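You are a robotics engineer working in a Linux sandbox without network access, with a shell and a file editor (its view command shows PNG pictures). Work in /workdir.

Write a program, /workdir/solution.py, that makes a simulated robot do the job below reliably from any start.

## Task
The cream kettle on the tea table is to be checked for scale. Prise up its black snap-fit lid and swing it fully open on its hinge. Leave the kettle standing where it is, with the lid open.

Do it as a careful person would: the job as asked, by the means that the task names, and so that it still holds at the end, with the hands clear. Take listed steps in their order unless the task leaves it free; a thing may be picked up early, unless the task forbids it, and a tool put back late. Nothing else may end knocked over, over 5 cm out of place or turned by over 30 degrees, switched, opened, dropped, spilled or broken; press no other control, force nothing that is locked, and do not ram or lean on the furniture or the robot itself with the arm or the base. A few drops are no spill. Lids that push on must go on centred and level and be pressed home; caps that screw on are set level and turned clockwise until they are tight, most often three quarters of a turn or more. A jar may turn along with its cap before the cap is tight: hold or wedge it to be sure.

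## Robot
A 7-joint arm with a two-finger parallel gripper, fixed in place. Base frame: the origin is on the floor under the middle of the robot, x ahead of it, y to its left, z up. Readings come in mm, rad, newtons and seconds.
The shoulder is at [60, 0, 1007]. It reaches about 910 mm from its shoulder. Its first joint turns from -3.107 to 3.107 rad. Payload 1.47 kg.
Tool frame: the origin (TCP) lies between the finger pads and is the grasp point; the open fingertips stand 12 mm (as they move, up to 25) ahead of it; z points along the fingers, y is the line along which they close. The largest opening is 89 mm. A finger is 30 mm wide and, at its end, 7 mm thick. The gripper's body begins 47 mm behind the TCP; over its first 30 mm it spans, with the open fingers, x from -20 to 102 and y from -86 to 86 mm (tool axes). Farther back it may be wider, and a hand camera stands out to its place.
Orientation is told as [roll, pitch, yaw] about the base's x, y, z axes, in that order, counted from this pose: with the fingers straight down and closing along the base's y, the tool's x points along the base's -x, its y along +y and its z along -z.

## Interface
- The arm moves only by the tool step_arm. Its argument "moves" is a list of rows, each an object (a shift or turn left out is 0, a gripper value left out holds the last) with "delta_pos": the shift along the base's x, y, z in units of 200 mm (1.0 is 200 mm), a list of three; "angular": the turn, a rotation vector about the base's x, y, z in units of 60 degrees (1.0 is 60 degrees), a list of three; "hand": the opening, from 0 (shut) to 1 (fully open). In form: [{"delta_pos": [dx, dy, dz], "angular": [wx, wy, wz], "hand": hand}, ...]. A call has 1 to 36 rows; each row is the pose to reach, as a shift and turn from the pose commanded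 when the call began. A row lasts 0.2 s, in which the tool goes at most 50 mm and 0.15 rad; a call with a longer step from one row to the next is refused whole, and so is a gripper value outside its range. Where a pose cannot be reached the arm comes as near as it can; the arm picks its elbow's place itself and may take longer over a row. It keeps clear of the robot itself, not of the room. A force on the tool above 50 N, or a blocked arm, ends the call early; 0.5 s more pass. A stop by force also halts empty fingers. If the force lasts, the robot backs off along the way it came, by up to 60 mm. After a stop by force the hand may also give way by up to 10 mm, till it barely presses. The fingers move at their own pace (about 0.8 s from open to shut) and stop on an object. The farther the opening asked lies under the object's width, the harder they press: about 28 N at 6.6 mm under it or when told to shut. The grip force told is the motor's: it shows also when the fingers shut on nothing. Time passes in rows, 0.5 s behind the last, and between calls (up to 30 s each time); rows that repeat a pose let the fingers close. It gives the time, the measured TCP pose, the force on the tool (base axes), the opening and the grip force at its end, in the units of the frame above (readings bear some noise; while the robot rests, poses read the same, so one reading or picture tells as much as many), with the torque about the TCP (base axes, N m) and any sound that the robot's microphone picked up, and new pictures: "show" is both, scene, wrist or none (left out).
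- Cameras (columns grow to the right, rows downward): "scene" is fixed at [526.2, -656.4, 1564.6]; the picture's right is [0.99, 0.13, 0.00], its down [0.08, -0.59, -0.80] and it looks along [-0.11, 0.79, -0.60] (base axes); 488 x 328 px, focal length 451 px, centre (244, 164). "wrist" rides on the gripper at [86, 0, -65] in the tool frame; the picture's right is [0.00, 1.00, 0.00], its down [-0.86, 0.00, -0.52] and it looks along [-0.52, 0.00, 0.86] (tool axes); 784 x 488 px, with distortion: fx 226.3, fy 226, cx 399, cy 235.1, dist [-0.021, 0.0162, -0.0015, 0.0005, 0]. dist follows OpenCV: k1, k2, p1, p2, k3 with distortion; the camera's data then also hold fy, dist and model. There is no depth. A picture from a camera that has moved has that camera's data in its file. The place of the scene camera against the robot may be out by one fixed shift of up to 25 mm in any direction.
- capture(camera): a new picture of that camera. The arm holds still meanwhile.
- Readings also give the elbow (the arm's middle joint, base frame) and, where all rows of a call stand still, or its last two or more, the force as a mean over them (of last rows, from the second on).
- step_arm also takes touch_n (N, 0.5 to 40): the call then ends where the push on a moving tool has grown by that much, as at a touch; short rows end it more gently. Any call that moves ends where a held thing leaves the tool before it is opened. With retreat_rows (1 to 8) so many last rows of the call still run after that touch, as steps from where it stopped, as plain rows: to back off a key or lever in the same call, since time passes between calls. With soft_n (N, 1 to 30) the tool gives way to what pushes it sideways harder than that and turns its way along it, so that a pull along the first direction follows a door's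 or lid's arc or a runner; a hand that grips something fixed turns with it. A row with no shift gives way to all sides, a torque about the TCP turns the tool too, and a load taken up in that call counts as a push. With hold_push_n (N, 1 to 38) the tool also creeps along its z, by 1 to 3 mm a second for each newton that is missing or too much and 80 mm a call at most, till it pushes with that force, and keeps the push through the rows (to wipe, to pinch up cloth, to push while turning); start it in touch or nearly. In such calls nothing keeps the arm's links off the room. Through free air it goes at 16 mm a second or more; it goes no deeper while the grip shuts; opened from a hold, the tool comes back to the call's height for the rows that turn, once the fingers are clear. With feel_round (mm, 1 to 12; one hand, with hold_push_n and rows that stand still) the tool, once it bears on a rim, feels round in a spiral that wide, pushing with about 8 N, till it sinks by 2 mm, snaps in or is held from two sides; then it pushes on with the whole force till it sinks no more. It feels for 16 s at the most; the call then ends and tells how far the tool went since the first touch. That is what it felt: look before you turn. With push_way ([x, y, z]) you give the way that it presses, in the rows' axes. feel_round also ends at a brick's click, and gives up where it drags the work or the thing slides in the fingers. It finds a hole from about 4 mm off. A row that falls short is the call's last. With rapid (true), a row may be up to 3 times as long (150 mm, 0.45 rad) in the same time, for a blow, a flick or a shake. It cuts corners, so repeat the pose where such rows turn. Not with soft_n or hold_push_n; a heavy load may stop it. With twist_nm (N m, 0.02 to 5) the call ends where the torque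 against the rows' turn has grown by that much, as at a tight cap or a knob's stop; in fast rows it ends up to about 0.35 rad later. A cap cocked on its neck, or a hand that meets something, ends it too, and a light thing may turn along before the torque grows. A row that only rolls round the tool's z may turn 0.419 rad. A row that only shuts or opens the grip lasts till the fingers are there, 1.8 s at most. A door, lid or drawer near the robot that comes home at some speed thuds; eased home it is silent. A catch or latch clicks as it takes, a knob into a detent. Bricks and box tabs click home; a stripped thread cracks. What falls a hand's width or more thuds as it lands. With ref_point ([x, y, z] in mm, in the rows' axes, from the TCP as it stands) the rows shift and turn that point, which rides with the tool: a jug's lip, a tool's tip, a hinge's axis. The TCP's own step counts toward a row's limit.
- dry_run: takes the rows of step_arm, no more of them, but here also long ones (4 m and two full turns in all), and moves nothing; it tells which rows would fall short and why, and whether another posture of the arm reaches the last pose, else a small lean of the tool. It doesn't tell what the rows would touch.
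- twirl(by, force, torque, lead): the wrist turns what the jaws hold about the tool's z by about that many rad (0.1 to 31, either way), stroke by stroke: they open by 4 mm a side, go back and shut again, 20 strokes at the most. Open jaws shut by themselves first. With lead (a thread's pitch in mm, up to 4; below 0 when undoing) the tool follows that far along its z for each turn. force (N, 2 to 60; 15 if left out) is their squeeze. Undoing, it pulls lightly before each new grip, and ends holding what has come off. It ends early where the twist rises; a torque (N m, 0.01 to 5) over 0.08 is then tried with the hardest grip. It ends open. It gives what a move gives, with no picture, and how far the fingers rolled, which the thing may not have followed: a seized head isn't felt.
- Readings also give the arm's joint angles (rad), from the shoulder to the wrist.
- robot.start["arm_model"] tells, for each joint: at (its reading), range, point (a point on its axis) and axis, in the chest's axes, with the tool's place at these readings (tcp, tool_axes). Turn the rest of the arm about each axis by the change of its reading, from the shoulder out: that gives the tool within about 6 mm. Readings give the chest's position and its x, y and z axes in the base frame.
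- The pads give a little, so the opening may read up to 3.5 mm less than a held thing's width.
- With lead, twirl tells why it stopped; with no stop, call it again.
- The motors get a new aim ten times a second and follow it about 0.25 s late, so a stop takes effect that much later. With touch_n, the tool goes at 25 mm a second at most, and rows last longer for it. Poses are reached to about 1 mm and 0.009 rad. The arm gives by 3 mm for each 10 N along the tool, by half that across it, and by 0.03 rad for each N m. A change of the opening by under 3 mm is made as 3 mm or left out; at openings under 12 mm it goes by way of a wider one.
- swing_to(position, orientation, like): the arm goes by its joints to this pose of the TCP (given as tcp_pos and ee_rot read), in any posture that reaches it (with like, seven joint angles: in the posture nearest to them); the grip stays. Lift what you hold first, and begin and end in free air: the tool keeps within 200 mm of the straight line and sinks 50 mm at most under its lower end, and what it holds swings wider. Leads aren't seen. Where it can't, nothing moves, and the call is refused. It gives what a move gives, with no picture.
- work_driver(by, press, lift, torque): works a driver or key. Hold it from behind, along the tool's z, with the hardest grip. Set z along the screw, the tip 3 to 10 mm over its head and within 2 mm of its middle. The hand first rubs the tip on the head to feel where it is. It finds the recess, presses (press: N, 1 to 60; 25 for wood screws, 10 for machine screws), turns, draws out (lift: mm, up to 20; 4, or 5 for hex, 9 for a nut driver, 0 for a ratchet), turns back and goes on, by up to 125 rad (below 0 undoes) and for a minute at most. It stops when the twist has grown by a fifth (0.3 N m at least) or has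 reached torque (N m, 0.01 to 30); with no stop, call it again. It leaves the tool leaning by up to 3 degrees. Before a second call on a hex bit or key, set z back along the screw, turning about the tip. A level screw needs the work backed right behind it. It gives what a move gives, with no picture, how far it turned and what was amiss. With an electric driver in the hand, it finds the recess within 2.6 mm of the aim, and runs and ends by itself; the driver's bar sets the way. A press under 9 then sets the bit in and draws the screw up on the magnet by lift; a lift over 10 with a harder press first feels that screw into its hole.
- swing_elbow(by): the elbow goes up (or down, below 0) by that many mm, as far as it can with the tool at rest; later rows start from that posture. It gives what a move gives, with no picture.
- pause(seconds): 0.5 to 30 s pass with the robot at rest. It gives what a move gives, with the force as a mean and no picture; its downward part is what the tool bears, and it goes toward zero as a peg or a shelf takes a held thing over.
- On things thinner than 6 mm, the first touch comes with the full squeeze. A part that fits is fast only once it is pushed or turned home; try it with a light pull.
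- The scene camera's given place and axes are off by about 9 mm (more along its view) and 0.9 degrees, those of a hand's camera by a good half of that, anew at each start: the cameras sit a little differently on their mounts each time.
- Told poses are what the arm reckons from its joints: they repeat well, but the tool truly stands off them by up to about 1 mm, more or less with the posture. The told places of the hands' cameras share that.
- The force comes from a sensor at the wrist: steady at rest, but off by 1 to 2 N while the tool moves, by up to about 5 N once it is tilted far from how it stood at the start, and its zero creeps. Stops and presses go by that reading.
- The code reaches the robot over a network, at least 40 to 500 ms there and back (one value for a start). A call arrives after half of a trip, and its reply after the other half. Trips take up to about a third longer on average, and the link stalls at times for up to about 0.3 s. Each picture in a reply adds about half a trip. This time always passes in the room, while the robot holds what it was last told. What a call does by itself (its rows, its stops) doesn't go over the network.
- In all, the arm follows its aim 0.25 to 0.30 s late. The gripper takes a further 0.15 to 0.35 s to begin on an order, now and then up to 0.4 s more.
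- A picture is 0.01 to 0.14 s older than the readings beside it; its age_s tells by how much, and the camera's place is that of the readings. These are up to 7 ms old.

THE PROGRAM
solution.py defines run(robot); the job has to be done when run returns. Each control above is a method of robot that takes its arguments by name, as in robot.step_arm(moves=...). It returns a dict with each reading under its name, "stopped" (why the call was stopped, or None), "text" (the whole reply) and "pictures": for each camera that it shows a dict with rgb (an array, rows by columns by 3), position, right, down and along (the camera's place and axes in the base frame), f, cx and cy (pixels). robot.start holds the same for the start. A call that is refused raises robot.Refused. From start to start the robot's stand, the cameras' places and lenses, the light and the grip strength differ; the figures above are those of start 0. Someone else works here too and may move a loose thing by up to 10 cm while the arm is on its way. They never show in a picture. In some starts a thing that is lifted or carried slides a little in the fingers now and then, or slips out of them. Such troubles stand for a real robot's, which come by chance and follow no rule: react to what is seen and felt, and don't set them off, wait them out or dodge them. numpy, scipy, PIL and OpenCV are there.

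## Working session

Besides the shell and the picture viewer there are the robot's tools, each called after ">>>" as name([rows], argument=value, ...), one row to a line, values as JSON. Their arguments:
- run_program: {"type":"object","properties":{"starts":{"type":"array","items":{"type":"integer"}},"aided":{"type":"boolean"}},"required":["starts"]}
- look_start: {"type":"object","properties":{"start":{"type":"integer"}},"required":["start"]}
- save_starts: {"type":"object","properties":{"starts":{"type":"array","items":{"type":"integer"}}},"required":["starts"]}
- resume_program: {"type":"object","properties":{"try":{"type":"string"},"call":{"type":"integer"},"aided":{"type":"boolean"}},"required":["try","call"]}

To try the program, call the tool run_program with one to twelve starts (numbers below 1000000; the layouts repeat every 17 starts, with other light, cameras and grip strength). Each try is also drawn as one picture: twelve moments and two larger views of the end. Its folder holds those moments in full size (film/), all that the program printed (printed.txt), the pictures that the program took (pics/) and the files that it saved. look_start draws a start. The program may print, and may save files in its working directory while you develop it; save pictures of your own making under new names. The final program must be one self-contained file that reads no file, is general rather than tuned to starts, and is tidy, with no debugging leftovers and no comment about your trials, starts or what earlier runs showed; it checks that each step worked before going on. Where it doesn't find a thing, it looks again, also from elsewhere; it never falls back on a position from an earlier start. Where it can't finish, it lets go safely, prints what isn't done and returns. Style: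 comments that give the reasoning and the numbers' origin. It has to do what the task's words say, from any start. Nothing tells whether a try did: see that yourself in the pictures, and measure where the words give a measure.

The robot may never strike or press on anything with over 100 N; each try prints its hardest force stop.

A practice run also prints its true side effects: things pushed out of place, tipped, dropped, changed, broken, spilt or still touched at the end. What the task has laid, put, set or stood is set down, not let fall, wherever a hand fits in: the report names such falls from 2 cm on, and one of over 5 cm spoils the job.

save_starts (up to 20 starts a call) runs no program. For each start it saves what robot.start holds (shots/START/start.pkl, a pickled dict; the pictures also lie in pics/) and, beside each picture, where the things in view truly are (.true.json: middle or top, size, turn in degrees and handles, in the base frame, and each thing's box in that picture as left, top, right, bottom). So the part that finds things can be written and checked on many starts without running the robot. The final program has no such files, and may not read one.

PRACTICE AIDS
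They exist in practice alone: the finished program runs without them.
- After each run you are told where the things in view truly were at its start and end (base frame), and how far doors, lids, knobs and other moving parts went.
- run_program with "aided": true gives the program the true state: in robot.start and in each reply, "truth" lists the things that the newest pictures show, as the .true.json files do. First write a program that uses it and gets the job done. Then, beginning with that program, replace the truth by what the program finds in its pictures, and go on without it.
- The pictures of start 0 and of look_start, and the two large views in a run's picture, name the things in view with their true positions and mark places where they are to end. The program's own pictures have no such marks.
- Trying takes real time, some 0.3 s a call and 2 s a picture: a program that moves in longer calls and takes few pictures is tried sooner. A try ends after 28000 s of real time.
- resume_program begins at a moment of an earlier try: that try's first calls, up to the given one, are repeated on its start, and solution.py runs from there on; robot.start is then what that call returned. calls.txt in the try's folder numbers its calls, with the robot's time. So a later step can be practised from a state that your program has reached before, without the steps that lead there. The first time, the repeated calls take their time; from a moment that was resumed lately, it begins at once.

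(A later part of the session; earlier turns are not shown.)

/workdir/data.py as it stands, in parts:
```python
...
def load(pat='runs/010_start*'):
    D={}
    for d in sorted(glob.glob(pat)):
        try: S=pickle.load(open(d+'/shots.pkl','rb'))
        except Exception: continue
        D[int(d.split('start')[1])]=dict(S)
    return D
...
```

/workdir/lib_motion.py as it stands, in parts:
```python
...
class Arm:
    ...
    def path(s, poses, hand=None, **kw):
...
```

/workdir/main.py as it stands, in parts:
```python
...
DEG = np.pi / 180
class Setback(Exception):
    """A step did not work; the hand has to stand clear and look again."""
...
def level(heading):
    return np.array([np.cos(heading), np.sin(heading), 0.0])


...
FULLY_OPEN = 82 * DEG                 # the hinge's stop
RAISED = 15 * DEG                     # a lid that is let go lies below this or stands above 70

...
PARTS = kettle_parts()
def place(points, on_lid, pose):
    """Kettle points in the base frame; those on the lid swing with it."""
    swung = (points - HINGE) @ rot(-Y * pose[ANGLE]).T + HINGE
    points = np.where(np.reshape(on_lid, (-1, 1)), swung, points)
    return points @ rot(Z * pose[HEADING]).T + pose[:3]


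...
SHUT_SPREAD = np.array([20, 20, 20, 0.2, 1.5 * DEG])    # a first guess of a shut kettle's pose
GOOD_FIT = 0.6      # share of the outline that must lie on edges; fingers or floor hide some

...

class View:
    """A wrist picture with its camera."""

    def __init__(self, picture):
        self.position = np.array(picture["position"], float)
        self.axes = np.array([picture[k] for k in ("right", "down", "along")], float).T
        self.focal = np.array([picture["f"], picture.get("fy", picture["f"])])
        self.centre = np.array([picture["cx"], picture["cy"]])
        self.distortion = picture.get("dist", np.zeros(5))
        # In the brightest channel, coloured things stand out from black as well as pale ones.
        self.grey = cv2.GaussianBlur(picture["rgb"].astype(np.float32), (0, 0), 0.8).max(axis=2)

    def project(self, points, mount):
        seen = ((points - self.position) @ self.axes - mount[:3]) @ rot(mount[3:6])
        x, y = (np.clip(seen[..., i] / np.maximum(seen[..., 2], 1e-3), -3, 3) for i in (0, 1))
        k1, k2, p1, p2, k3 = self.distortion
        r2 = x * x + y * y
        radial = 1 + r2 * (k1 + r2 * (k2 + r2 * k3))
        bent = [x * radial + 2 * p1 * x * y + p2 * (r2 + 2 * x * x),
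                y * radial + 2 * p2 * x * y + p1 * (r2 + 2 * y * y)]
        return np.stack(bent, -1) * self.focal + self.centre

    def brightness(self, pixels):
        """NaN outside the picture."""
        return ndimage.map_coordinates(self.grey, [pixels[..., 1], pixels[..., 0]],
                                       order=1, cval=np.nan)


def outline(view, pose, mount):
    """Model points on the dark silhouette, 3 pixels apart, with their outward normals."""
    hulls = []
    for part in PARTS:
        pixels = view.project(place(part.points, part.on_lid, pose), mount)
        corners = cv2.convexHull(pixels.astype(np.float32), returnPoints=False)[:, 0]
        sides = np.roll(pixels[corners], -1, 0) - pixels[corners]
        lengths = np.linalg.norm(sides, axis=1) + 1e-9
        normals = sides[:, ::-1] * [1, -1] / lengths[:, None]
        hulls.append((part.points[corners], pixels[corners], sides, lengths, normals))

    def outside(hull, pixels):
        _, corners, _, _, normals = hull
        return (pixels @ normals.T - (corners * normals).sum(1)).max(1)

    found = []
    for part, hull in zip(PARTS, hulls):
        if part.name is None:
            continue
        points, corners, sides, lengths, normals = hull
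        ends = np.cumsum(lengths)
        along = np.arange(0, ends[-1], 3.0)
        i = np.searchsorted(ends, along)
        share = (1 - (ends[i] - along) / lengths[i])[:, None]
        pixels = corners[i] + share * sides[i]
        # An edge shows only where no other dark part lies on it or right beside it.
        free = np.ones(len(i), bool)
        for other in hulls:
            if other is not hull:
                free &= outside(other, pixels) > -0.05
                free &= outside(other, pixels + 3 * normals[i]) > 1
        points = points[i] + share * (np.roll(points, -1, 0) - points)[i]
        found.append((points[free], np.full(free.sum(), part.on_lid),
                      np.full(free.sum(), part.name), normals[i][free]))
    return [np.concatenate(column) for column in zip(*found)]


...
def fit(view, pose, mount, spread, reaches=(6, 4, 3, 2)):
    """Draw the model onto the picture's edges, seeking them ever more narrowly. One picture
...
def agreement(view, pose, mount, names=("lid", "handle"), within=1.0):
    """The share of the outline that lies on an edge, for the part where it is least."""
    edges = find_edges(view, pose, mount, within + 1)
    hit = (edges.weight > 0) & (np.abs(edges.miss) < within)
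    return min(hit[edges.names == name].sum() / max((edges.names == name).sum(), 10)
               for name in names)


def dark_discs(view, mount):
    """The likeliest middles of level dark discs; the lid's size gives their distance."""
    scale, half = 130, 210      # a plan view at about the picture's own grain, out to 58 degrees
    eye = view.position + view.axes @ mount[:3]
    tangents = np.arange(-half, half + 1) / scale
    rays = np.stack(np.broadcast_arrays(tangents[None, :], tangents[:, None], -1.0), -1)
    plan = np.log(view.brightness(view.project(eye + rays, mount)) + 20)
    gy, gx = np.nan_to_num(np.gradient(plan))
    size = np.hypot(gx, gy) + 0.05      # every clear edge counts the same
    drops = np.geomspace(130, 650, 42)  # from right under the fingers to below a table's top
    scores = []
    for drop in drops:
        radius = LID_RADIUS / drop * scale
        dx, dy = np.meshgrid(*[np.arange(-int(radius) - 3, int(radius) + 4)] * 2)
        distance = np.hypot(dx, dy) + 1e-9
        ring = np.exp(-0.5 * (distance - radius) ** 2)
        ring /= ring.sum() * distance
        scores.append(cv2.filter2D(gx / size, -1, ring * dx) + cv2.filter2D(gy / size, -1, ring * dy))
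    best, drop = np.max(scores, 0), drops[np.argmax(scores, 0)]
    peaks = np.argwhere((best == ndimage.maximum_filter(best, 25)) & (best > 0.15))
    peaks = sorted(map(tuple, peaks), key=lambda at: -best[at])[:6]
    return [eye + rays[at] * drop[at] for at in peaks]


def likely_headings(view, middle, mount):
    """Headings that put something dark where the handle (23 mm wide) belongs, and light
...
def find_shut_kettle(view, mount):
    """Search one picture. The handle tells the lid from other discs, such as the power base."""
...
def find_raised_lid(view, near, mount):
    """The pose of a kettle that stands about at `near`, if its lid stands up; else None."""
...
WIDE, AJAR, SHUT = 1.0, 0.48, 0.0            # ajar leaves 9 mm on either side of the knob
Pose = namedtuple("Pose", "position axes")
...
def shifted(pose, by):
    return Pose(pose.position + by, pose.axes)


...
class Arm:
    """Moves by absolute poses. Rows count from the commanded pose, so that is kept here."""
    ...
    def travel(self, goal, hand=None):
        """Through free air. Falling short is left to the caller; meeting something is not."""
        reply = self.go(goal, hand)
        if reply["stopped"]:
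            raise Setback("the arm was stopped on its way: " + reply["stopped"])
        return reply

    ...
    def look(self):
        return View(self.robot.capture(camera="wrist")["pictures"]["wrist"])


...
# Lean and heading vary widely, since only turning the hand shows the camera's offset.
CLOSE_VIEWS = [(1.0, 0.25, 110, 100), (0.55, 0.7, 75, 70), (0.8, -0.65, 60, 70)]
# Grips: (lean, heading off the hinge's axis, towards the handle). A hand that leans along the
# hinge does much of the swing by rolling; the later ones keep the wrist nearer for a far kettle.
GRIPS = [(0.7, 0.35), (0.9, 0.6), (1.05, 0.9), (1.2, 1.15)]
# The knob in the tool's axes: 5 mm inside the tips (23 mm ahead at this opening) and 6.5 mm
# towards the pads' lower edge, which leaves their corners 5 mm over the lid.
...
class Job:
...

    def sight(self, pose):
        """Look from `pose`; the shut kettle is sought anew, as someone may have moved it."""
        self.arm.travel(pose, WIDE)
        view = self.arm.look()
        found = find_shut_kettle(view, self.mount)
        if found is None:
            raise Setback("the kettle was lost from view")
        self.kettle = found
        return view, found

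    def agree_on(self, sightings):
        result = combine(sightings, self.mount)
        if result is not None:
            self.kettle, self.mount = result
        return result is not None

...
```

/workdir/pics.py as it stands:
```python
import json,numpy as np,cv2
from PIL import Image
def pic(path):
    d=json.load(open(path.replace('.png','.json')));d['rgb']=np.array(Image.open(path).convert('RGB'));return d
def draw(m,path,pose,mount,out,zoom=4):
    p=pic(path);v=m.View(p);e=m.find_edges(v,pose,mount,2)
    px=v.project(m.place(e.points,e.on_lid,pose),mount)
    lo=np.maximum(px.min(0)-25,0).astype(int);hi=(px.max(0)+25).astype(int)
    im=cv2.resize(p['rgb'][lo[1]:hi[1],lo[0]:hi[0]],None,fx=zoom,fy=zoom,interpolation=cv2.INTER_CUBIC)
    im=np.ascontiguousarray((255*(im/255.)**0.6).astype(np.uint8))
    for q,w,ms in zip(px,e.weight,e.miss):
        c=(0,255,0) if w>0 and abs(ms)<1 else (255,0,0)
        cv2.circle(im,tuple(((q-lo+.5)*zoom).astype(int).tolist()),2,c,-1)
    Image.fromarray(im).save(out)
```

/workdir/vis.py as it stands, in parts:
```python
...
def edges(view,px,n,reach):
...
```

```bash
cd /workdir && cat runs/017_start0/printed.txt | cut -c1-220
```

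```text
[(0.7, 0.35), (0.9, 0.6), (1.05, 0.9), (1.2, 1.15), (0.9, 0.35), (1.1, 0.35), (1.1, 0.6), (1.3, 0.35), (1.3, 0.6), (1.3, 0.9), (1.1, 0.0), (1.3, 0.0), (0.7, 0.0), (0.5, 0.6), (0.7, 0.9)]
750 -210 50  Y Y Y . Y Y Y Y Y Y Y Y Y Y . 
750 -210 70  Y Y Y Y Y Y Y Y Y Y Y Y Y Y Y 
750 -210 90  . Y . . Y Y Y Y Y Y Y Y . . . would fall short: row 17, 18, 19, 20, 21 (row 17: the arm is stretched; short by 8.0 mm and 0.07 rad; another posture of the arm reaches the last pose
750 -210 105  . . . . . Y . Y Y . Y Y . . . would fall short: row 12, 13, 14, 15, 16, 17, 18, 19, 20, 21 (row 12: the arm is stretched; short by 4.0 mm and 0.035 rad; no clear posture reaches th
750 -210 120  . . . . . . . . . . . . . . . would fall short: row 10, 11, 12, 13, 14, 15, 16, 17, 18, 19, 20, 21 (row 10: the arm is stretched; short by 5.0 mm and 0.052 rad; no clear posture re
720 -280 50  Y Y Y . Y Y Y Y Y Y Y Y Y Y Y 
720 -280 70  Y Y Y Y Y Y Y Y Y Y Y Y Y . . 
720 -280 90  . . . . . Y Y Y Y Y Y Y . . . would fall short: row 15, 16, 17, 18, 19, 20, 21 (row 15: the arm is stretched; short by 10.0 mm and 0.105 rad; no clear posture reaches the last pose
720 -280 105  . . . . . . . Y . . . Y . . . would fall short: row 12, 13, 14, 15, 16, 17, 18, 19, 20, 21 (row 12: the arm is stretched; short by 12.0 mm and 0.14 rad; no clear posture reaches th
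720 -280 120  . . . . . . . . . . . . . . . would fall short: row 10, 11, 12, 13, 14, 15, 16, 17, 18, 19, 20, 21 (row 10: the arm is stretched; short by 10.0 mm and 0.105 rad; no clear posture r
650 -310 50  Y Y Y Y Y Y Y Y Y Y Y Y Y Y Y 
650 -310 70  Y Y Y Y Y Y Y Y Y Y Y Y Y Y Y 
650 -310 90  . . . . Y Y Y Y Y Y Y Y . . . would fall short: row 17, 18, 19, 20, 21 (row 17: the arm is stretched; short by 12.0 mm and 0.122 rad; no clear posture reaches the last pose from he
650 -310 105  . . . . . . . Y Y . Y Y . . . would fall short: row 13, 14, 15, 16, 17, 18, 19, 20, 21 (row 13: the arm is stretched; short by 9.0 mm and 0.087 rad; no clear posture reaches the la
650 -310 120  . . . . . . . . . . . . . . . would fall short: row 11, 12, 13, 14, 15, 16, 17, 18, 19, 20, 21 (row 11: the arm is stretched; short by 9.0 mm and 0.087 rad; no clear posture reache
750 -110 50  Y Y . . Y Y Y Y Y . Y Y Y Y . 
750 -110 70  Y Y Y Y Y Y Y Y Y Y Y Y Y Y Y 
750 -110 90  Y Y Y . Y Y Y Y Y Y Y Y Y . . 
750 -110 105  . . . . Y Y Y Y Y Y Y Y . . . would fall short: row 16, 17, 18, 19, 20, 21 (row 16: the arm is stretched; short by 12.0 mm and 0.122 rad; no clear posture reaches the last pose fro
750 -110 120  . . . . . . . Y Y . . Y . . . would fall short: row 12, 13, 14, 15, 16, 17, 18, 19, 20, 21 (row 12: the arm is stretched; short by 7.0 mm and 0.052 rad; no clear posture reaches th
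650 -210 50  Y Y Y Y Y Y Y Y Y Y Y Y Y Y Y 
650 -210 70  Y Y Y Y Y Y Y Y Y Y Y Y Y Y Y 
650 -210 90  Y Y Y Y Y Y Y Y Y Y Y Y Y . . 
650 -210 105  . . . . Y Y Y Y Y Y Y Y . . . would fall short: row 17, 18, 19, 20, 21 (row 17: the arm is stretched; short by 11.0 mm and 0.105 rad; no clear posture reaches the last pose from he
650 -210 120  . . . . . . . Y Y . . Y . . . would fall short: row 13, 14, 15, 16, 17, 18, 19, 20, 21 (row 13: the arm is stretched; short by 4.0 mm and 0.035 rad; no clear posture reaches the la
580 -310 50  Y Y Y Y Y Y Y Y Y Y Y Y Y Y Y 
580 -310 70  Y Y Y Y Y Y Y Y Y Y Y Y Y Y Y 
580 -310 90  . Y Y . Y Y Y Y Y Y Y Y Y . . would fall short: row 20, 21 (row 20: the arm is stretched; short by 40.0 mm and 0.0 rad; no clear posture reaches the last pose from here; it does wi
580 -310 105  . . . . . Y . Y Y . Y Y . . . would fall short: row 15, 16, 17, 18, 19, 20, 21 (row 15: the arm is stretched; short by 9.0 mm and 0.105 rad; no clear posture reaches the last pose 
580 -310 120  . . . . . . . . . . . Y . . . would fall short: row 13, 14, 15, 16, 17, 18, 19, 20, 21 (row 13: the arm is stretched; short by 12.0 mm and 0.14 rad; no clear posture reaches the la
580 -10 50  Y Y Y Y Y Y Y Y Y Y Y Y Y Y Y 
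580 -10 70  Y Y Y Y Y Y Y Y Y Y Y Y Y Y Y 
580 -10 90  Y Y Y Y Y Y Y Y Y Y Y Y Y Y Y 
580 -10 105  Y Y Y Y Y Y Y Y Y Y Y Y Y Y Y 
580 -10 120  Y Y Y Y Y Y Y Y Y Y Y Y Y . . 
540 -160 50  Y Y Y Y Y Y Y Y Y Y Y Y Y Y Y 
540 -160 70  Y Y Y Y Y Y Y Y Y Y Y Y Y Y Y 
540 -160 90  Y Y Y Y Y Y Y Y Y Y Y Y Y Y Y 
540 -160 105  Y Y Y Y Y Y Y Y Y Y Y Y Y . . 
540 -160 120  . . . Y Y Y Y Y Y Y Y Y . . . would fall short: row 20, 21 (row 20: the arm is stretched; short by 47.0 mm and 0.0 rad; no clear posture reaches the last pose from here; it does wi
680 -20 50  Y Y Y . Y Y Y Y Y Y Y Y Y Y Y 
680 -20 70  Y Y Y Y Y Y Y Y Y Y Y Y Y Y Y 
680 -20 90  Y Y Y Y Y Y Y Y Y Y Y Y Y Y Y 
680 -20 105  Y Y Y Y Y Y Y Y Y Y Y Y Y . . 
680 -20 120  . . . . Y Y Y Y Y Y Y Y . . . would fall short: row 18, 19, 20, 21 (row 18: the arm is stretched; short by 5.0 mm and 0.052 rad; no clear posture reaches the last pose from here; i
```

```bash
cd /workdir && python3 - <<'EOF'
s=open('main.py').read()
s=s.replace('''class View:
    """A wrist picture with its camera."""

    def __init__(self, picture):
''','''# The wide open fingers in the tool's axes, from their data, with 6 mm to spare all round.
FINGERS = [np.array([[x, side * y, z] for x in (-21, 21)
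                     for y, z in ((38, 18), (58, 18), (38, -47), (92, -47))]) for side in (-1, 1)]


class View:
    """A wrist picture with its camera, taken with the open hand at the pose `hand`."""

    def __init__(self, picture, hand):
        self.fingers = [hand.position + finger @ hand.axes.T for finger in FINGERS]
''')
s=s.replace('''    hulls = []
    for part in PARTS:
        pixels = view.project(place(part.points, part.on_lid, pose), mount)
        corners''','''    hulls = []
    for cloud in [place(part.points, part.on_lid, pose) for part in PARTS] + view.fingers:
        pixels = view.project(cloud, mount)
        corners''')
s=s.replace("hulls.append((part.points[corners], pixels[corners], sides, lengths, normals))","hulls.append((corners, pixels[corners], sides, lengths, normals))")
s=s.replace('''        points, corners, sides, lengths, normals = hull
        ends''','''        indices, corners, sides, lengths, normals = hull
        ends''')
s=s.replace('''        # An edge shows only where no other dark part lies on it or right beside it.''','''        # An edge shows only where no finger or other dark part lies on it or right beside it.''')
s=s.replace('''        points = points[i] + share * (np.roll(points, -1, 0) - points)[i]
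''','''        points = part.points[indices]
        points = points[i] + share * (np.roll(points, -1, 0) - points)[i]
''')
s=s.replace('return View(self.robot.capture(camera="wrist")["pictures"]["wrist"])','return View(self.robot.capture(camera="wrist")["pictures"]["wrist"], self.pose)')
s=s.replace('''    """The share of the outline that lies on an edge, for the part where it is least."""''','''    """The share of the outline that lies on an edge, for the part where it is least. A part
    of which fewer than 15 points show cannot get full marks."""''')
s=s.replace("max((edges.names == name).sum(), 10)","max((edges.names == name).sum(), 15)")
s=s.replace("GOOD_FIT = 0.6      # share of the outline that must lie on edges; fingers or floor hide some","GOOD_FIT = 0.6      # share of the outline that must lie on edges; a dark background hides some")
s=s.replace('''    drops = np.geomspace(130, 650, 42)  # from right under the fingers to below a table's top
''','''    # In steps of 4 %, from the fingertips down to a kettle on a low table.
    drops = np.exp(np.arange(np.log(110), np.log(eye[2] - LOWEST_LID), 0.04))
''')
s=s.replace('''RAISED = 15 * DEG ''','''LOWEST_LID = 820                      # the kettle is 220 high and no such table is under 600
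RAISED = 15 * DEG ''')
old=s[s.index('# Grips: (lean'):s.index('# The knob in the tool')]
s=s.replace(old,'''# Grips: (lean, heading off the hinge's axis, towards the handle). A hand that leans along the
# hinge does much of the swing by rolling; the flatter ones need less reach for a far kettle.
GRIPS = [(0.7, 0.35), (1.1, 0.35), (1.3, 0.35), (1.3, 0.0)]
''')
open('main.py','w').write(s)
EOF
python3 - <<'EOF'
import pickle,glob,numpy as np
from scipy.spatial.transform import Rotation
np.set_printoptions(precision=2,suppress=True)
for f in sorted(glob.glob('/workdir/shots/*/start.pkl'))[:40]:
    s=pickle.load(open(f,'rb'));R=Rotation.from_euler('xyz',s['ee_rot']).as_matrix()@np.diag([-1.,1,-1]);p=s['pictures']['wrist']
    print(f.split('/')[-2],R.T@(np.array(p['position'])-s['tcp_pos']),R.T@p['along'],p['f'],p['cx'],p['cy'],p['rgb'].shape)
EOF
```

```text
0 [ 87.6   0.  -64.8] [-0.52  0.    0.86] 226.3 399.0 235.1 (488, 784, 3)
1 [ 87.4   0.6 -64.8] [-0.52 -0.    0.86] 226.3 399.0 235.1 (488, 784, 3)
10 [ 85.1  -0.5 -64.6] [-0.52 -0.    0.86] 226.3 399.0 235.1 (488, 784, 3)
101 [ 85.7    0.53 -64.8 ] [-0.52 -0.    0.86] 226.3 399.0 235.1 (488, 784, 3)
102 [ 86.47  -1.37 -65.07] [-0.52  0.    0.86] 226.3 399.0 235.1 (488, 784, 3)
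103 [ 87.1   0.4 -65. ] [-0.52 -0.    0.85] 226.3 399.0 235.1 (488, 784, 3)
104 [ 86.87  -1.47 -64.98] [-0.52 -0.    0.86] 226.3 399.0 235.1 (488, 784, 3)
105 [ 87.33  -0.4  -64.72] [-0.52  0.    0.86] 226.3 399.0 235.1 (488, 784, 3)
106 [ 86.28   0.1  -62.27] [-0.52  0.    0.86] 226.3 399.0 235.1 (488, 784, 3)
107 [ 86.     0.82 -64.8 ] [-0.52 -0.    0.86] 226.3 399.0 235.1 (488, 784, 3)
108 [ 86.1   -0.67 -65.  ] [-0.52  0.    0.86] 226.3 399.0 235.1 (488, 784, 3)
109 [ 86.4  -1.3 -64.7] [-0.52 -0.    0.86] 226.3 399.0 235.1 (488, 784, 3)
11 [ 86.3  -1.1 -64.4] [-0.52 -0.    0.86] 226.3 399.0 235.1 (488, 784, 3)
110 [ 85.5  -0.8 -64.6] [-0.52  0.    0.86] 226.3 399.0 235.1 (488, 784, 3)
111 [ 87.4   0.1 -64.6] [-0.52 -0.    0.86] 226.3 399.0 235.1 (488, 784, 3)
112 [ 87.3    0.66 -65.  ] [-0.52  0.    0.86] 226.3 399.0 235.1 (488, 784, 3)
113 [ 87.9  -0.4 -64.7] [-0.52  0.    0.86] 226.3 399.0 235.1 (488, 784, 3)
114 [ 86.07   1.3  -65.07] [-0.52 -0.    0.86] 226.3 399.0 235.1 (488, 784, 3)
12 [ 86.1  -1.1 -65.1] [-0.52 -0.    0.86] 226.3 399.0 235.1 (488, 784, 3)
13 [ 85.2    0.13 -64.6 ] [-0.52 -0.    0.86] 226.3 399.0 235.1 (488, 784, 3)
14 [ 86.1   1.2 -64.9] [-0.52 -0.    0.86] 226.3 399.0 235.1 (488, 784, 3)
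15 [ 87.4    0.73 -64.8 ] [-0.52 -0.    0.85] 226.3 399.0 235.1 (488, 784, 3)
16 [ 86.53  -1.07 -64.73] [-0.52  0.    0.86] 226.3 399.0 235.1 (488, 784, 3)
17 [ 86.9   1.5 -64.9] [-0.52 -0.    0.86] 226.3 399.0 235.1 (488, 784, 3)
18 [ 87.3   1.3 -64.7] [-0.52 -0.    0.86] 226.3 399.0 235.1 (488, 784, 3)
19 [ 86.9    0.77 -64.9 ] [-0.52 -0.    0.86] 226.3 399.0 235.1 (488, 784, 3)
2 [ 85.9  -1.3 -65.1] [-0.52 -0.    0.86] 226.3 399.0 235.1 (488, 784, 3)
24 [ 84.9   -0.07 -64.8 ] [-0.52 -0.    0.86] 226.3 399.0 235.1 (488, 784, 3)
27 [ 85.4  -0.3 -64.8] [-0.52 -0.    0.85] 226.3 399.0 235.1 (488, 784, 3)
3 [ 87.5  -0.1 -64.9] [-0.52  0.    0.86] 226.3 399.0 235.1 (488, 784, 3)
4 [ 86.87   1.1  -64.87] [-0.52 -0.    0.86] 226.3 399.0 235.1 (488, 784, 3)
44 [ 87.3    0.63 -65.3 ] [-0.52  0.    0.86] 226.3 399.0 235.1 (488, 784, 3)
5 [ 85.13  -0.9  -64.63] [-0.52  0.    0.86] 226.3 399.0 235.1 (488, 784, 3)
6 [ 85.07   0.39 -64.67] [-0.52  0.    0.86] 226.3 399.0 235.1 (488, 784, 3)
7 [ 87.06   1.08 -64.85] [-0.52 -0.    0.86] 226.3 399.0 235.1 (488, 784, 3)
8 [ 87.63  -0.7  -64.82] [-0.52  0.    0.86] 226.3 399.0 235.1 (488, 784, 3)
9 [ 85.3  -0.7 -64.9] [-0.52 -0.    0.86] 226.3 399.0 235.1 (488, 784, 3)
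```

```bash
cd /workdir && cat >> pics.py <<'EOF'
def view(m,p):
    C=np.array([p[k] for k in ('right','down','along')]).T
    u,_,vt=np.linalg.svd(np.array([[0,1,0],[-.856,0,-.517],[-.517,0,.856]]).T);R=C@(u@vt).T
    return m.View(p,m.Pose(np.array(p['position'])-R@[86.4,0,-64.8],R))
EOF
sed -i 's/v=m.View(p);e=/v=view(m,p);e=/' pics.py
cat > t10.py <<'EOF'
import main as m,glob,sys,time
from main import *
from pics import *
from multiprocessing import Pool
np.set_printoptions(precision=2,suppress=True,linewidth=190)
F=[]
for d in sorted(sum([glob.glob(a) for a in sys.argv[1:]],[])): F+=sorted(glob.glob(d+'/pics/*_wrist.png'))[1:]
def one(f):
    v=view(m,pic(f));z=np.zeros(7);C=[];t=time.time()
    for middle in dark_discs(v,z):
        for h in likely_headings(v,middle,z):
            pose=fit(v,np.r_[middle,h,0],z,SHUT_SPREAD);C.append((agreement(v,pose,z),pose))
    C.sort(key=lambda c:-c[0])
    if not C: return f,0,0,None,0
    others=[c[0] for c in C[1:] if np.linalg.norm(c[1][:3]-C[0][1][:3])>10 or abs(np.sin((c[1][3]-C[0][1][3])/2))>.05]
    return f,C[0][0],max(others+[0]),C[0][1],time.time()-t
with Pool(2) as pool: R=pool.map(one,F)
print(len(R),'time',np.mean([r[4] for r in R]))
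print('good',np.sort([r[1] for r in R if r[1]>.6])[:12],'false',np.sort([r[2] for r in R])[-12:])
for r in R:
    if r[1]<.78 or r[2]>.55 or abs(r[3][2]-999)>25: print(r[0],'%.2f %.2f'%r[1:3],r[3])
EOF
OMP_NUM_THREADS=1 timeout 560 python3 t10.py 'runs/016_start*' 'runs/014_start*'; python3 - <<'EOF'
import sys;sys.path.insert(0,'/workdir')
import main as m,cv2,numpy as np
from pics import *
ims=[]
for f in ('runs/016_start33/pics/027_wrist.png','runs/016_start37/pics/040_wrist.png','runs/014_start12/pics/016_wrist.png','runs/015_start25/pics/016_wrist.png'):
    try:p=pic(f)
    except: continue
    v=view(m,p);im=p['rgb'].copy()
    for fg in v.fingers: cv2.polylines(im,[cv2.convexHull(v.project(fg,np.zeros(7)).astype(np.int32))],True,(255,0,0))
    ims.append(im)
while len(ims)<4: ims.append(ims[0])
Image.fromarray(np.vstack([np.hstack(ims[:2]),np.hstack(ims[2:])])).save('v/m.png')
EOF
```

```text
200 time 1.0278607904911041
good [0.61 0.62 0.67 0.7  0.73 0.78 0.8  0.8  0.82 0.83 0.83 0.84] false [0.37 0.37 0.37 0.37 0.38 0.38 0.39 0.39 0.39 0.39 0.39 0.43]
runs/014_start10/pics/049_wrist.png 0.70 0.32 [ 651.87 -212.39  996.61    1.59   -0.02]
runs/014_start11/pics/049_wrist.png 0.33 0.25 [ 600.83 -170.8   995.68    1.61   -0.03]
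runs/014_start12/pics/049_wrist.png 0.35 0.29 [ 648.98 -114.82  989.85    1.59   -0.03]
runs/014_start13/pics/050_wrist.png 0.60 0.29 [ 658.37 -211.31  989.36    1.59   -0.03]
runs/014_start14/pics/049_wrist.png 0.52 0.27 [ 598.06 -157.58  987.46    1.61   -0.03]
runs/014_start15/pics/047_wrist.png 0.58 0.32 [ 651.37 -208.12  988.32    1.59   -0.03]
runs/014_start16/pics/049_wrist.png 0.62 0.31 [ 599.31 -157.11  987.63    1.59   -0.02]
runs/014_start17/pics/050_wrist.png 0.46 0.31 [ 652.36 -113.83  999.32    1.61   -0.03]
runs/014_start18/pics/050_wrist.png 0.59 0.33 [ 642.81 -205.24 1004.59    1.6    -0.03]
runs/014_start19/pics/049_wrist.png 0.60 0.29 [ 606.83 -157.77  991.73    1.59   -0.03]
runs/014_start8/pics/050_wrist.png 0.61 0.26 [ 603.49 -155.94  984.34    1.6    -0.03]
runs/014_start9/pics/048_wrist.png 0.57 0.37 [ 650.53 -109.27 1001.17    1.62   -0.03]
runs/016_start31/pics/052_wrist.png 0.60 0.16 [ 670.02 -159.07 1002.28    1.39   -0.  ]
runs/016_start31/pics/074_wrist.png 0.36 0.28 [ 670.9  -159.49  994.14    1.43   -0.02]
runs/016_start32/pics/048_wrist.png 0.38 0.24 [ 632.43 -238.62  989.01    1.03   -0.02]
runs/016_start33/pics/018_wrist.png 0.23 0.20 [ 502.3  -220.64  985.25    4.2    -0.  ]
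runs/016_start35/pics/053_wrist.png 0.53 0.20 [ 742.38 -220.39 1004.65    1.35   -0.  ]
runs/016_start35/pics/074_wrist.png 0.46 0.26 [ 739.6  -220.28  993.75    1.36   -0.02]
runs/016_start36/pics/029_wrist.png 0.73 0.21 [ 649.4  -152.05  996.61    1.41   -0.  ]
runs/016_start36/pics/051_wrist.png 0.45 0.33 [ 654.25 -155.48  989.77    1.45   -0.02]
runs/016_start37/pics/029_wrist.png 0.60 0.32 [ 701.34 -104.27  997.77    1.44   -0.  ]
runs/016_start37/pics/040_wrist.png 0.60 0.16 [ 701.41 -104.31  998.5     1.44   -0.  ]
runs/016_start37/pics/051_wrist.png 0.67 0.28 [ 701.65 -104.18  998.37    1.44   -0.  ]
runs/016_start37/pics/062_wrist.png 0.53 0.13 [ 701.43 -104.5   998.63    1.44   -0.  ]
runs/016_start38/pics/071_wrist.png 0.60 0.37 [ 688.81 -269.17  989.01    1.38   -0.03]
runs/016_start39/pics/071_wrist.png 0.54 0.36 [ 663.53 -164.44  994.14    1.44   -0.02]
```

View /workdir/v/m.png

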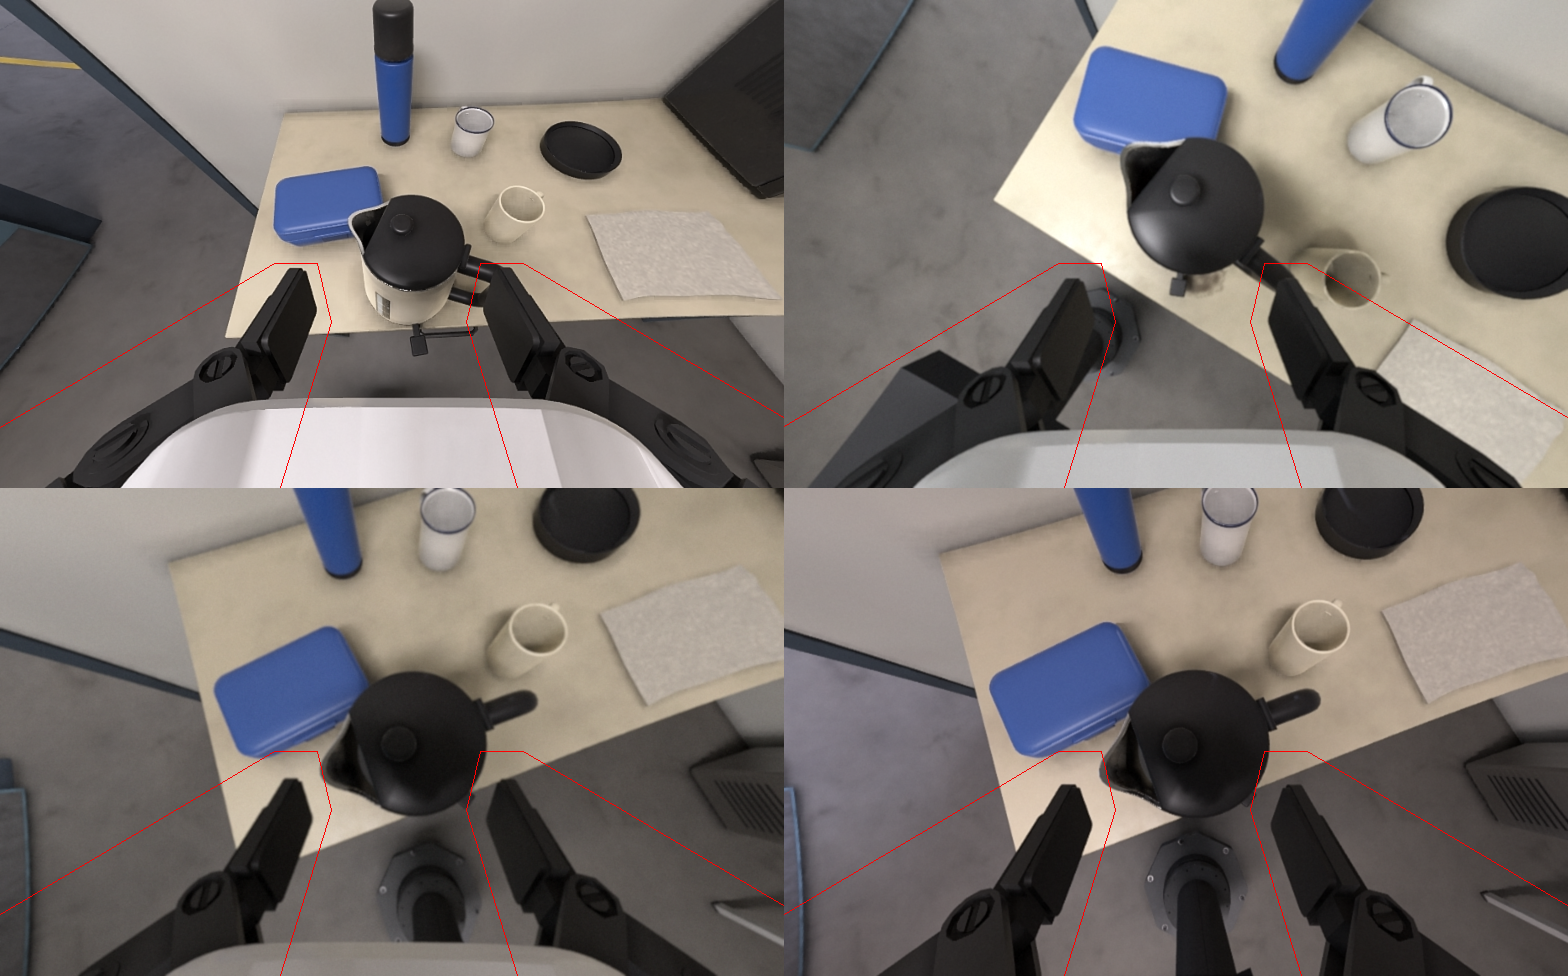

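```bash
cd /workdir && python3 - <<'EOF'
s=open('main.py').read()
old=s[s.index("# The wide open fingers"):s.index("class View:")]
s=s.replace(old,'''# The wide open fingers in the tool's axes, from their data, with 2 mm to spare all round.
FINGERS = [np.array([[x, side * y, z] for x in (-17, 17)
                     for y, z in ((42, 14), (54, 14), (42, -47), (88, -47))]) for side in (-1, 1)]


''')
old=s[s.index("    def sight(self, pose):"):s.index("    def agree_on")]
s=s.replace(old,'''    def sight(self, pose):
        """Look from `pose`; the shut kettle is sought anew, as someone may have moved it.
        Where the hand hides too much of it, it shows over the fingers from farther back."""
        ahead = level(np.arctan2(pose.axes[1, 2], pose.axes[0, 2]))
        for back in (0, 45, 90):
            self.arm.travel(shifted(pose, -back * ahead), WIDE)
            view = self.arm.look()
            found = find_shut_kettle(view, self.mount)
            if found is not None:
                self.kettle = found
                return view, found
        raise Setback("the kettle was lost from view")

''')
s=s.replace("CLOSE_VIEWS = [(1.0, 0.25, 110, 100), (0.55, 0.7, 75, 70), (0.8, -0.65, 60, 70)]","CLOSE_VIEWS = [(1.0, 0.25, 115, 90), (0.55, 0.7, 95, 70), (0.8, -0.65, 75, 70)]")
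open('main.py','w').write(s)
EOF
cat > t10.py <<'EOF'
import main as m,glob,sys,time,re
from main import *
from pics import *
from multiprocessing import Pool
np.set_printoptions(precision=2,suppress=True,linewidth=190)
F=[]
for d in sorted(sum([glob.glob(a) for a in sys.argv[1:]],[])):
    G=sorted(glob.glob(d+'/pics/*_wrist.png'))[1:];op='stands open' in open(d+'/printed.txt').read()
    F+=[(f,op and f==G[-1]) for f in G]
def one(a):
    f,op=a
    v=view(m,pic(f));z=np.zeros(7);C=[];t=time.time()
    for middle in dark_discs(v,z):
        for h in likely_headings(v,middle,z):
            pose=fit(v,np.r_[middle,h,0],z,SHUT_SPREAD);C.append((agreement(v,pose,z),pose))
    C.sort(key=lambda c:-c[0])
    if not C: return f,0,0,np.zeros(5),op,0,0,0
    others=[c[0] for c in C[1:] if np.linalg.norm(c[1][:3]-C[0][1][:3])>10 or abs(np.sin((c[1][3]-C[0][1][3])/2))>.05]
    p=C[0][1];m.GOOD_FIT=0
    r=find_raised_lid(v,np.r_[p[:2],p[2] if not op else 998,p[3:]],z)
    return f,C[0][0],max(others+[0]),p,op,agreement(v,p,z,['lid']),agreement(v,p,z,['handle']),0 if r is None else agreement(v,r,z)
with Pool(2) as pool: R=pool.map(one,F)
S=[r for r in R if not r[4]];O=[r for r in R if r[4]]
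print(len(R),'shut: lid',np.sort([r[5] for r in S])[:12],'\nhandle',np.sort([r[6] for r in S])[:12],'\nfalse',np.sort([r[2] for r in S])[-8:],'\nraised model on shut',np.sort([r[7] for r in S])[-8:])
print('open: shut model',np.sort([r[1] for r in O])[-8:],'raised',np.sort([r[7] for r in O])[:12])
for r in S:
    if r[1]<.75 or r[2]>.55 or abs(r[3][2]-999)>25 or r[7]>.5: print(r[0],'%.2f %.2f'%r[1:3],r[3],np.array(r[5:]))
EOF
OMP_NUM_THREADS=1 timeout 570 python3 t10.py 'runs/016_start*' 'runs/014_start*'
```

```text
200 shut: lid [0.86 0.86 0.91 0.92 0.94 0.95 0.95 0.95 0.95 0.96 0.96 0.97] 
handle [0.62 0.78 0.8  0.81 0.82 0.83 0.83 0.84 0.84 0.85 0.86 0.86] 
false [0.39 0.39 0.39 0.39 0.4  0.4  0.43 0.87] 
raised model on shut [0.45 0.45 0.45 0.45 0.45 0.46 0.5  0.52]
open: shut model [0.58 0.59 0.6  0.6  0.6  0.61 0.62 0.7 ] raised [0.66 0.68 0.78 0.79 0.8  0.83 0.86 0.86 0.89 0.89 0.89 0.9 ]
runs/014_start12/pics/005_wrist.png 0.91 0.32 [ 646.47 -112.39  997.21    1.58   -0.  ] [1.   0.91 0.52]
runs/016_start32/pics/034_wrist.png 0.90 0.18 [ 632.54 -233.82  996.64    1.02    0.  ] [1.  0.9 0.5]
runs/016_start33/pics/018_wrist.png 0.62 0.20 [ 594.32 -176.64 1002.02    1.15    0.  ] [0.98 0.62 0.18]
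runs/016_start35/pics/010_wrist.png 0.96 0.87 [ 646.28 -216.6  1004.96    1.57   -0.  ] [1.   0.96 0.41]
```

```bash
cd /workdir && sed -i 's/^GOOD_FIT = 0.6 /GOOD_FIT = 0.7 /' main.py && cat > exp12.py <<'EOF'


_run = run
_tl = Job.turn_lid
def _turn(self, start, end, step):
    v = _tl(self, start, end, step)
    r = last[0]
    print(" to %.0f res %.2f F" % (end / DEG, v), np.round(r["force"], 1), "w", r["gripper_width"], "J", np.round(r["joint angles"], 1))
    return v
Job.turn_lid = _turn
last = [None]
_f = Arm.follow
def _follow(self, *a, **k):
    last[0] = _f(self, *a, **k)
    return last[0]
Arm.follow = _follow
_pk = Job.pinch_knob
def _pinch(self, swing):
    v = _pk(self, swing)
    r = last[0]
    print(" pinch res %.2f F" % v, np.round(r["force"], 1), "w", r["gripper_width"], "J", np.round(r["joint angles"], 1))
    return v
Job.pinch_knob = _pinch
_fr = find_raised_lid
def find_raised_lid(view, near, mount):
    p = _fr(view, near, mount)
    print("raised", None if p is None else (round(agreement(view, p, mount, ["lid"]), 2), round(agreement(view, p, mount, ["handle"]), 2)))
    return p
_fs = find_shut_kettle
def find_shut_kettle(view, mount):
    p = _fs(view, mount)
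    print("shut", None if p is None else "%.2f" % agreement(view, p, mount), end="; ")
    return p


def run(robot):
    k = int(abs(robot.start["tcp_pos"][0]) * 10 + abs(robot.start["tcp_pos"][1]) * 10) % 3
    GRIPS[:] = [GRIPS[1 + k]]
    print(GRIPS)
    _run(robot)
EOF
cat main.py exp12.py > solution.py
```

```text
(no output)
```

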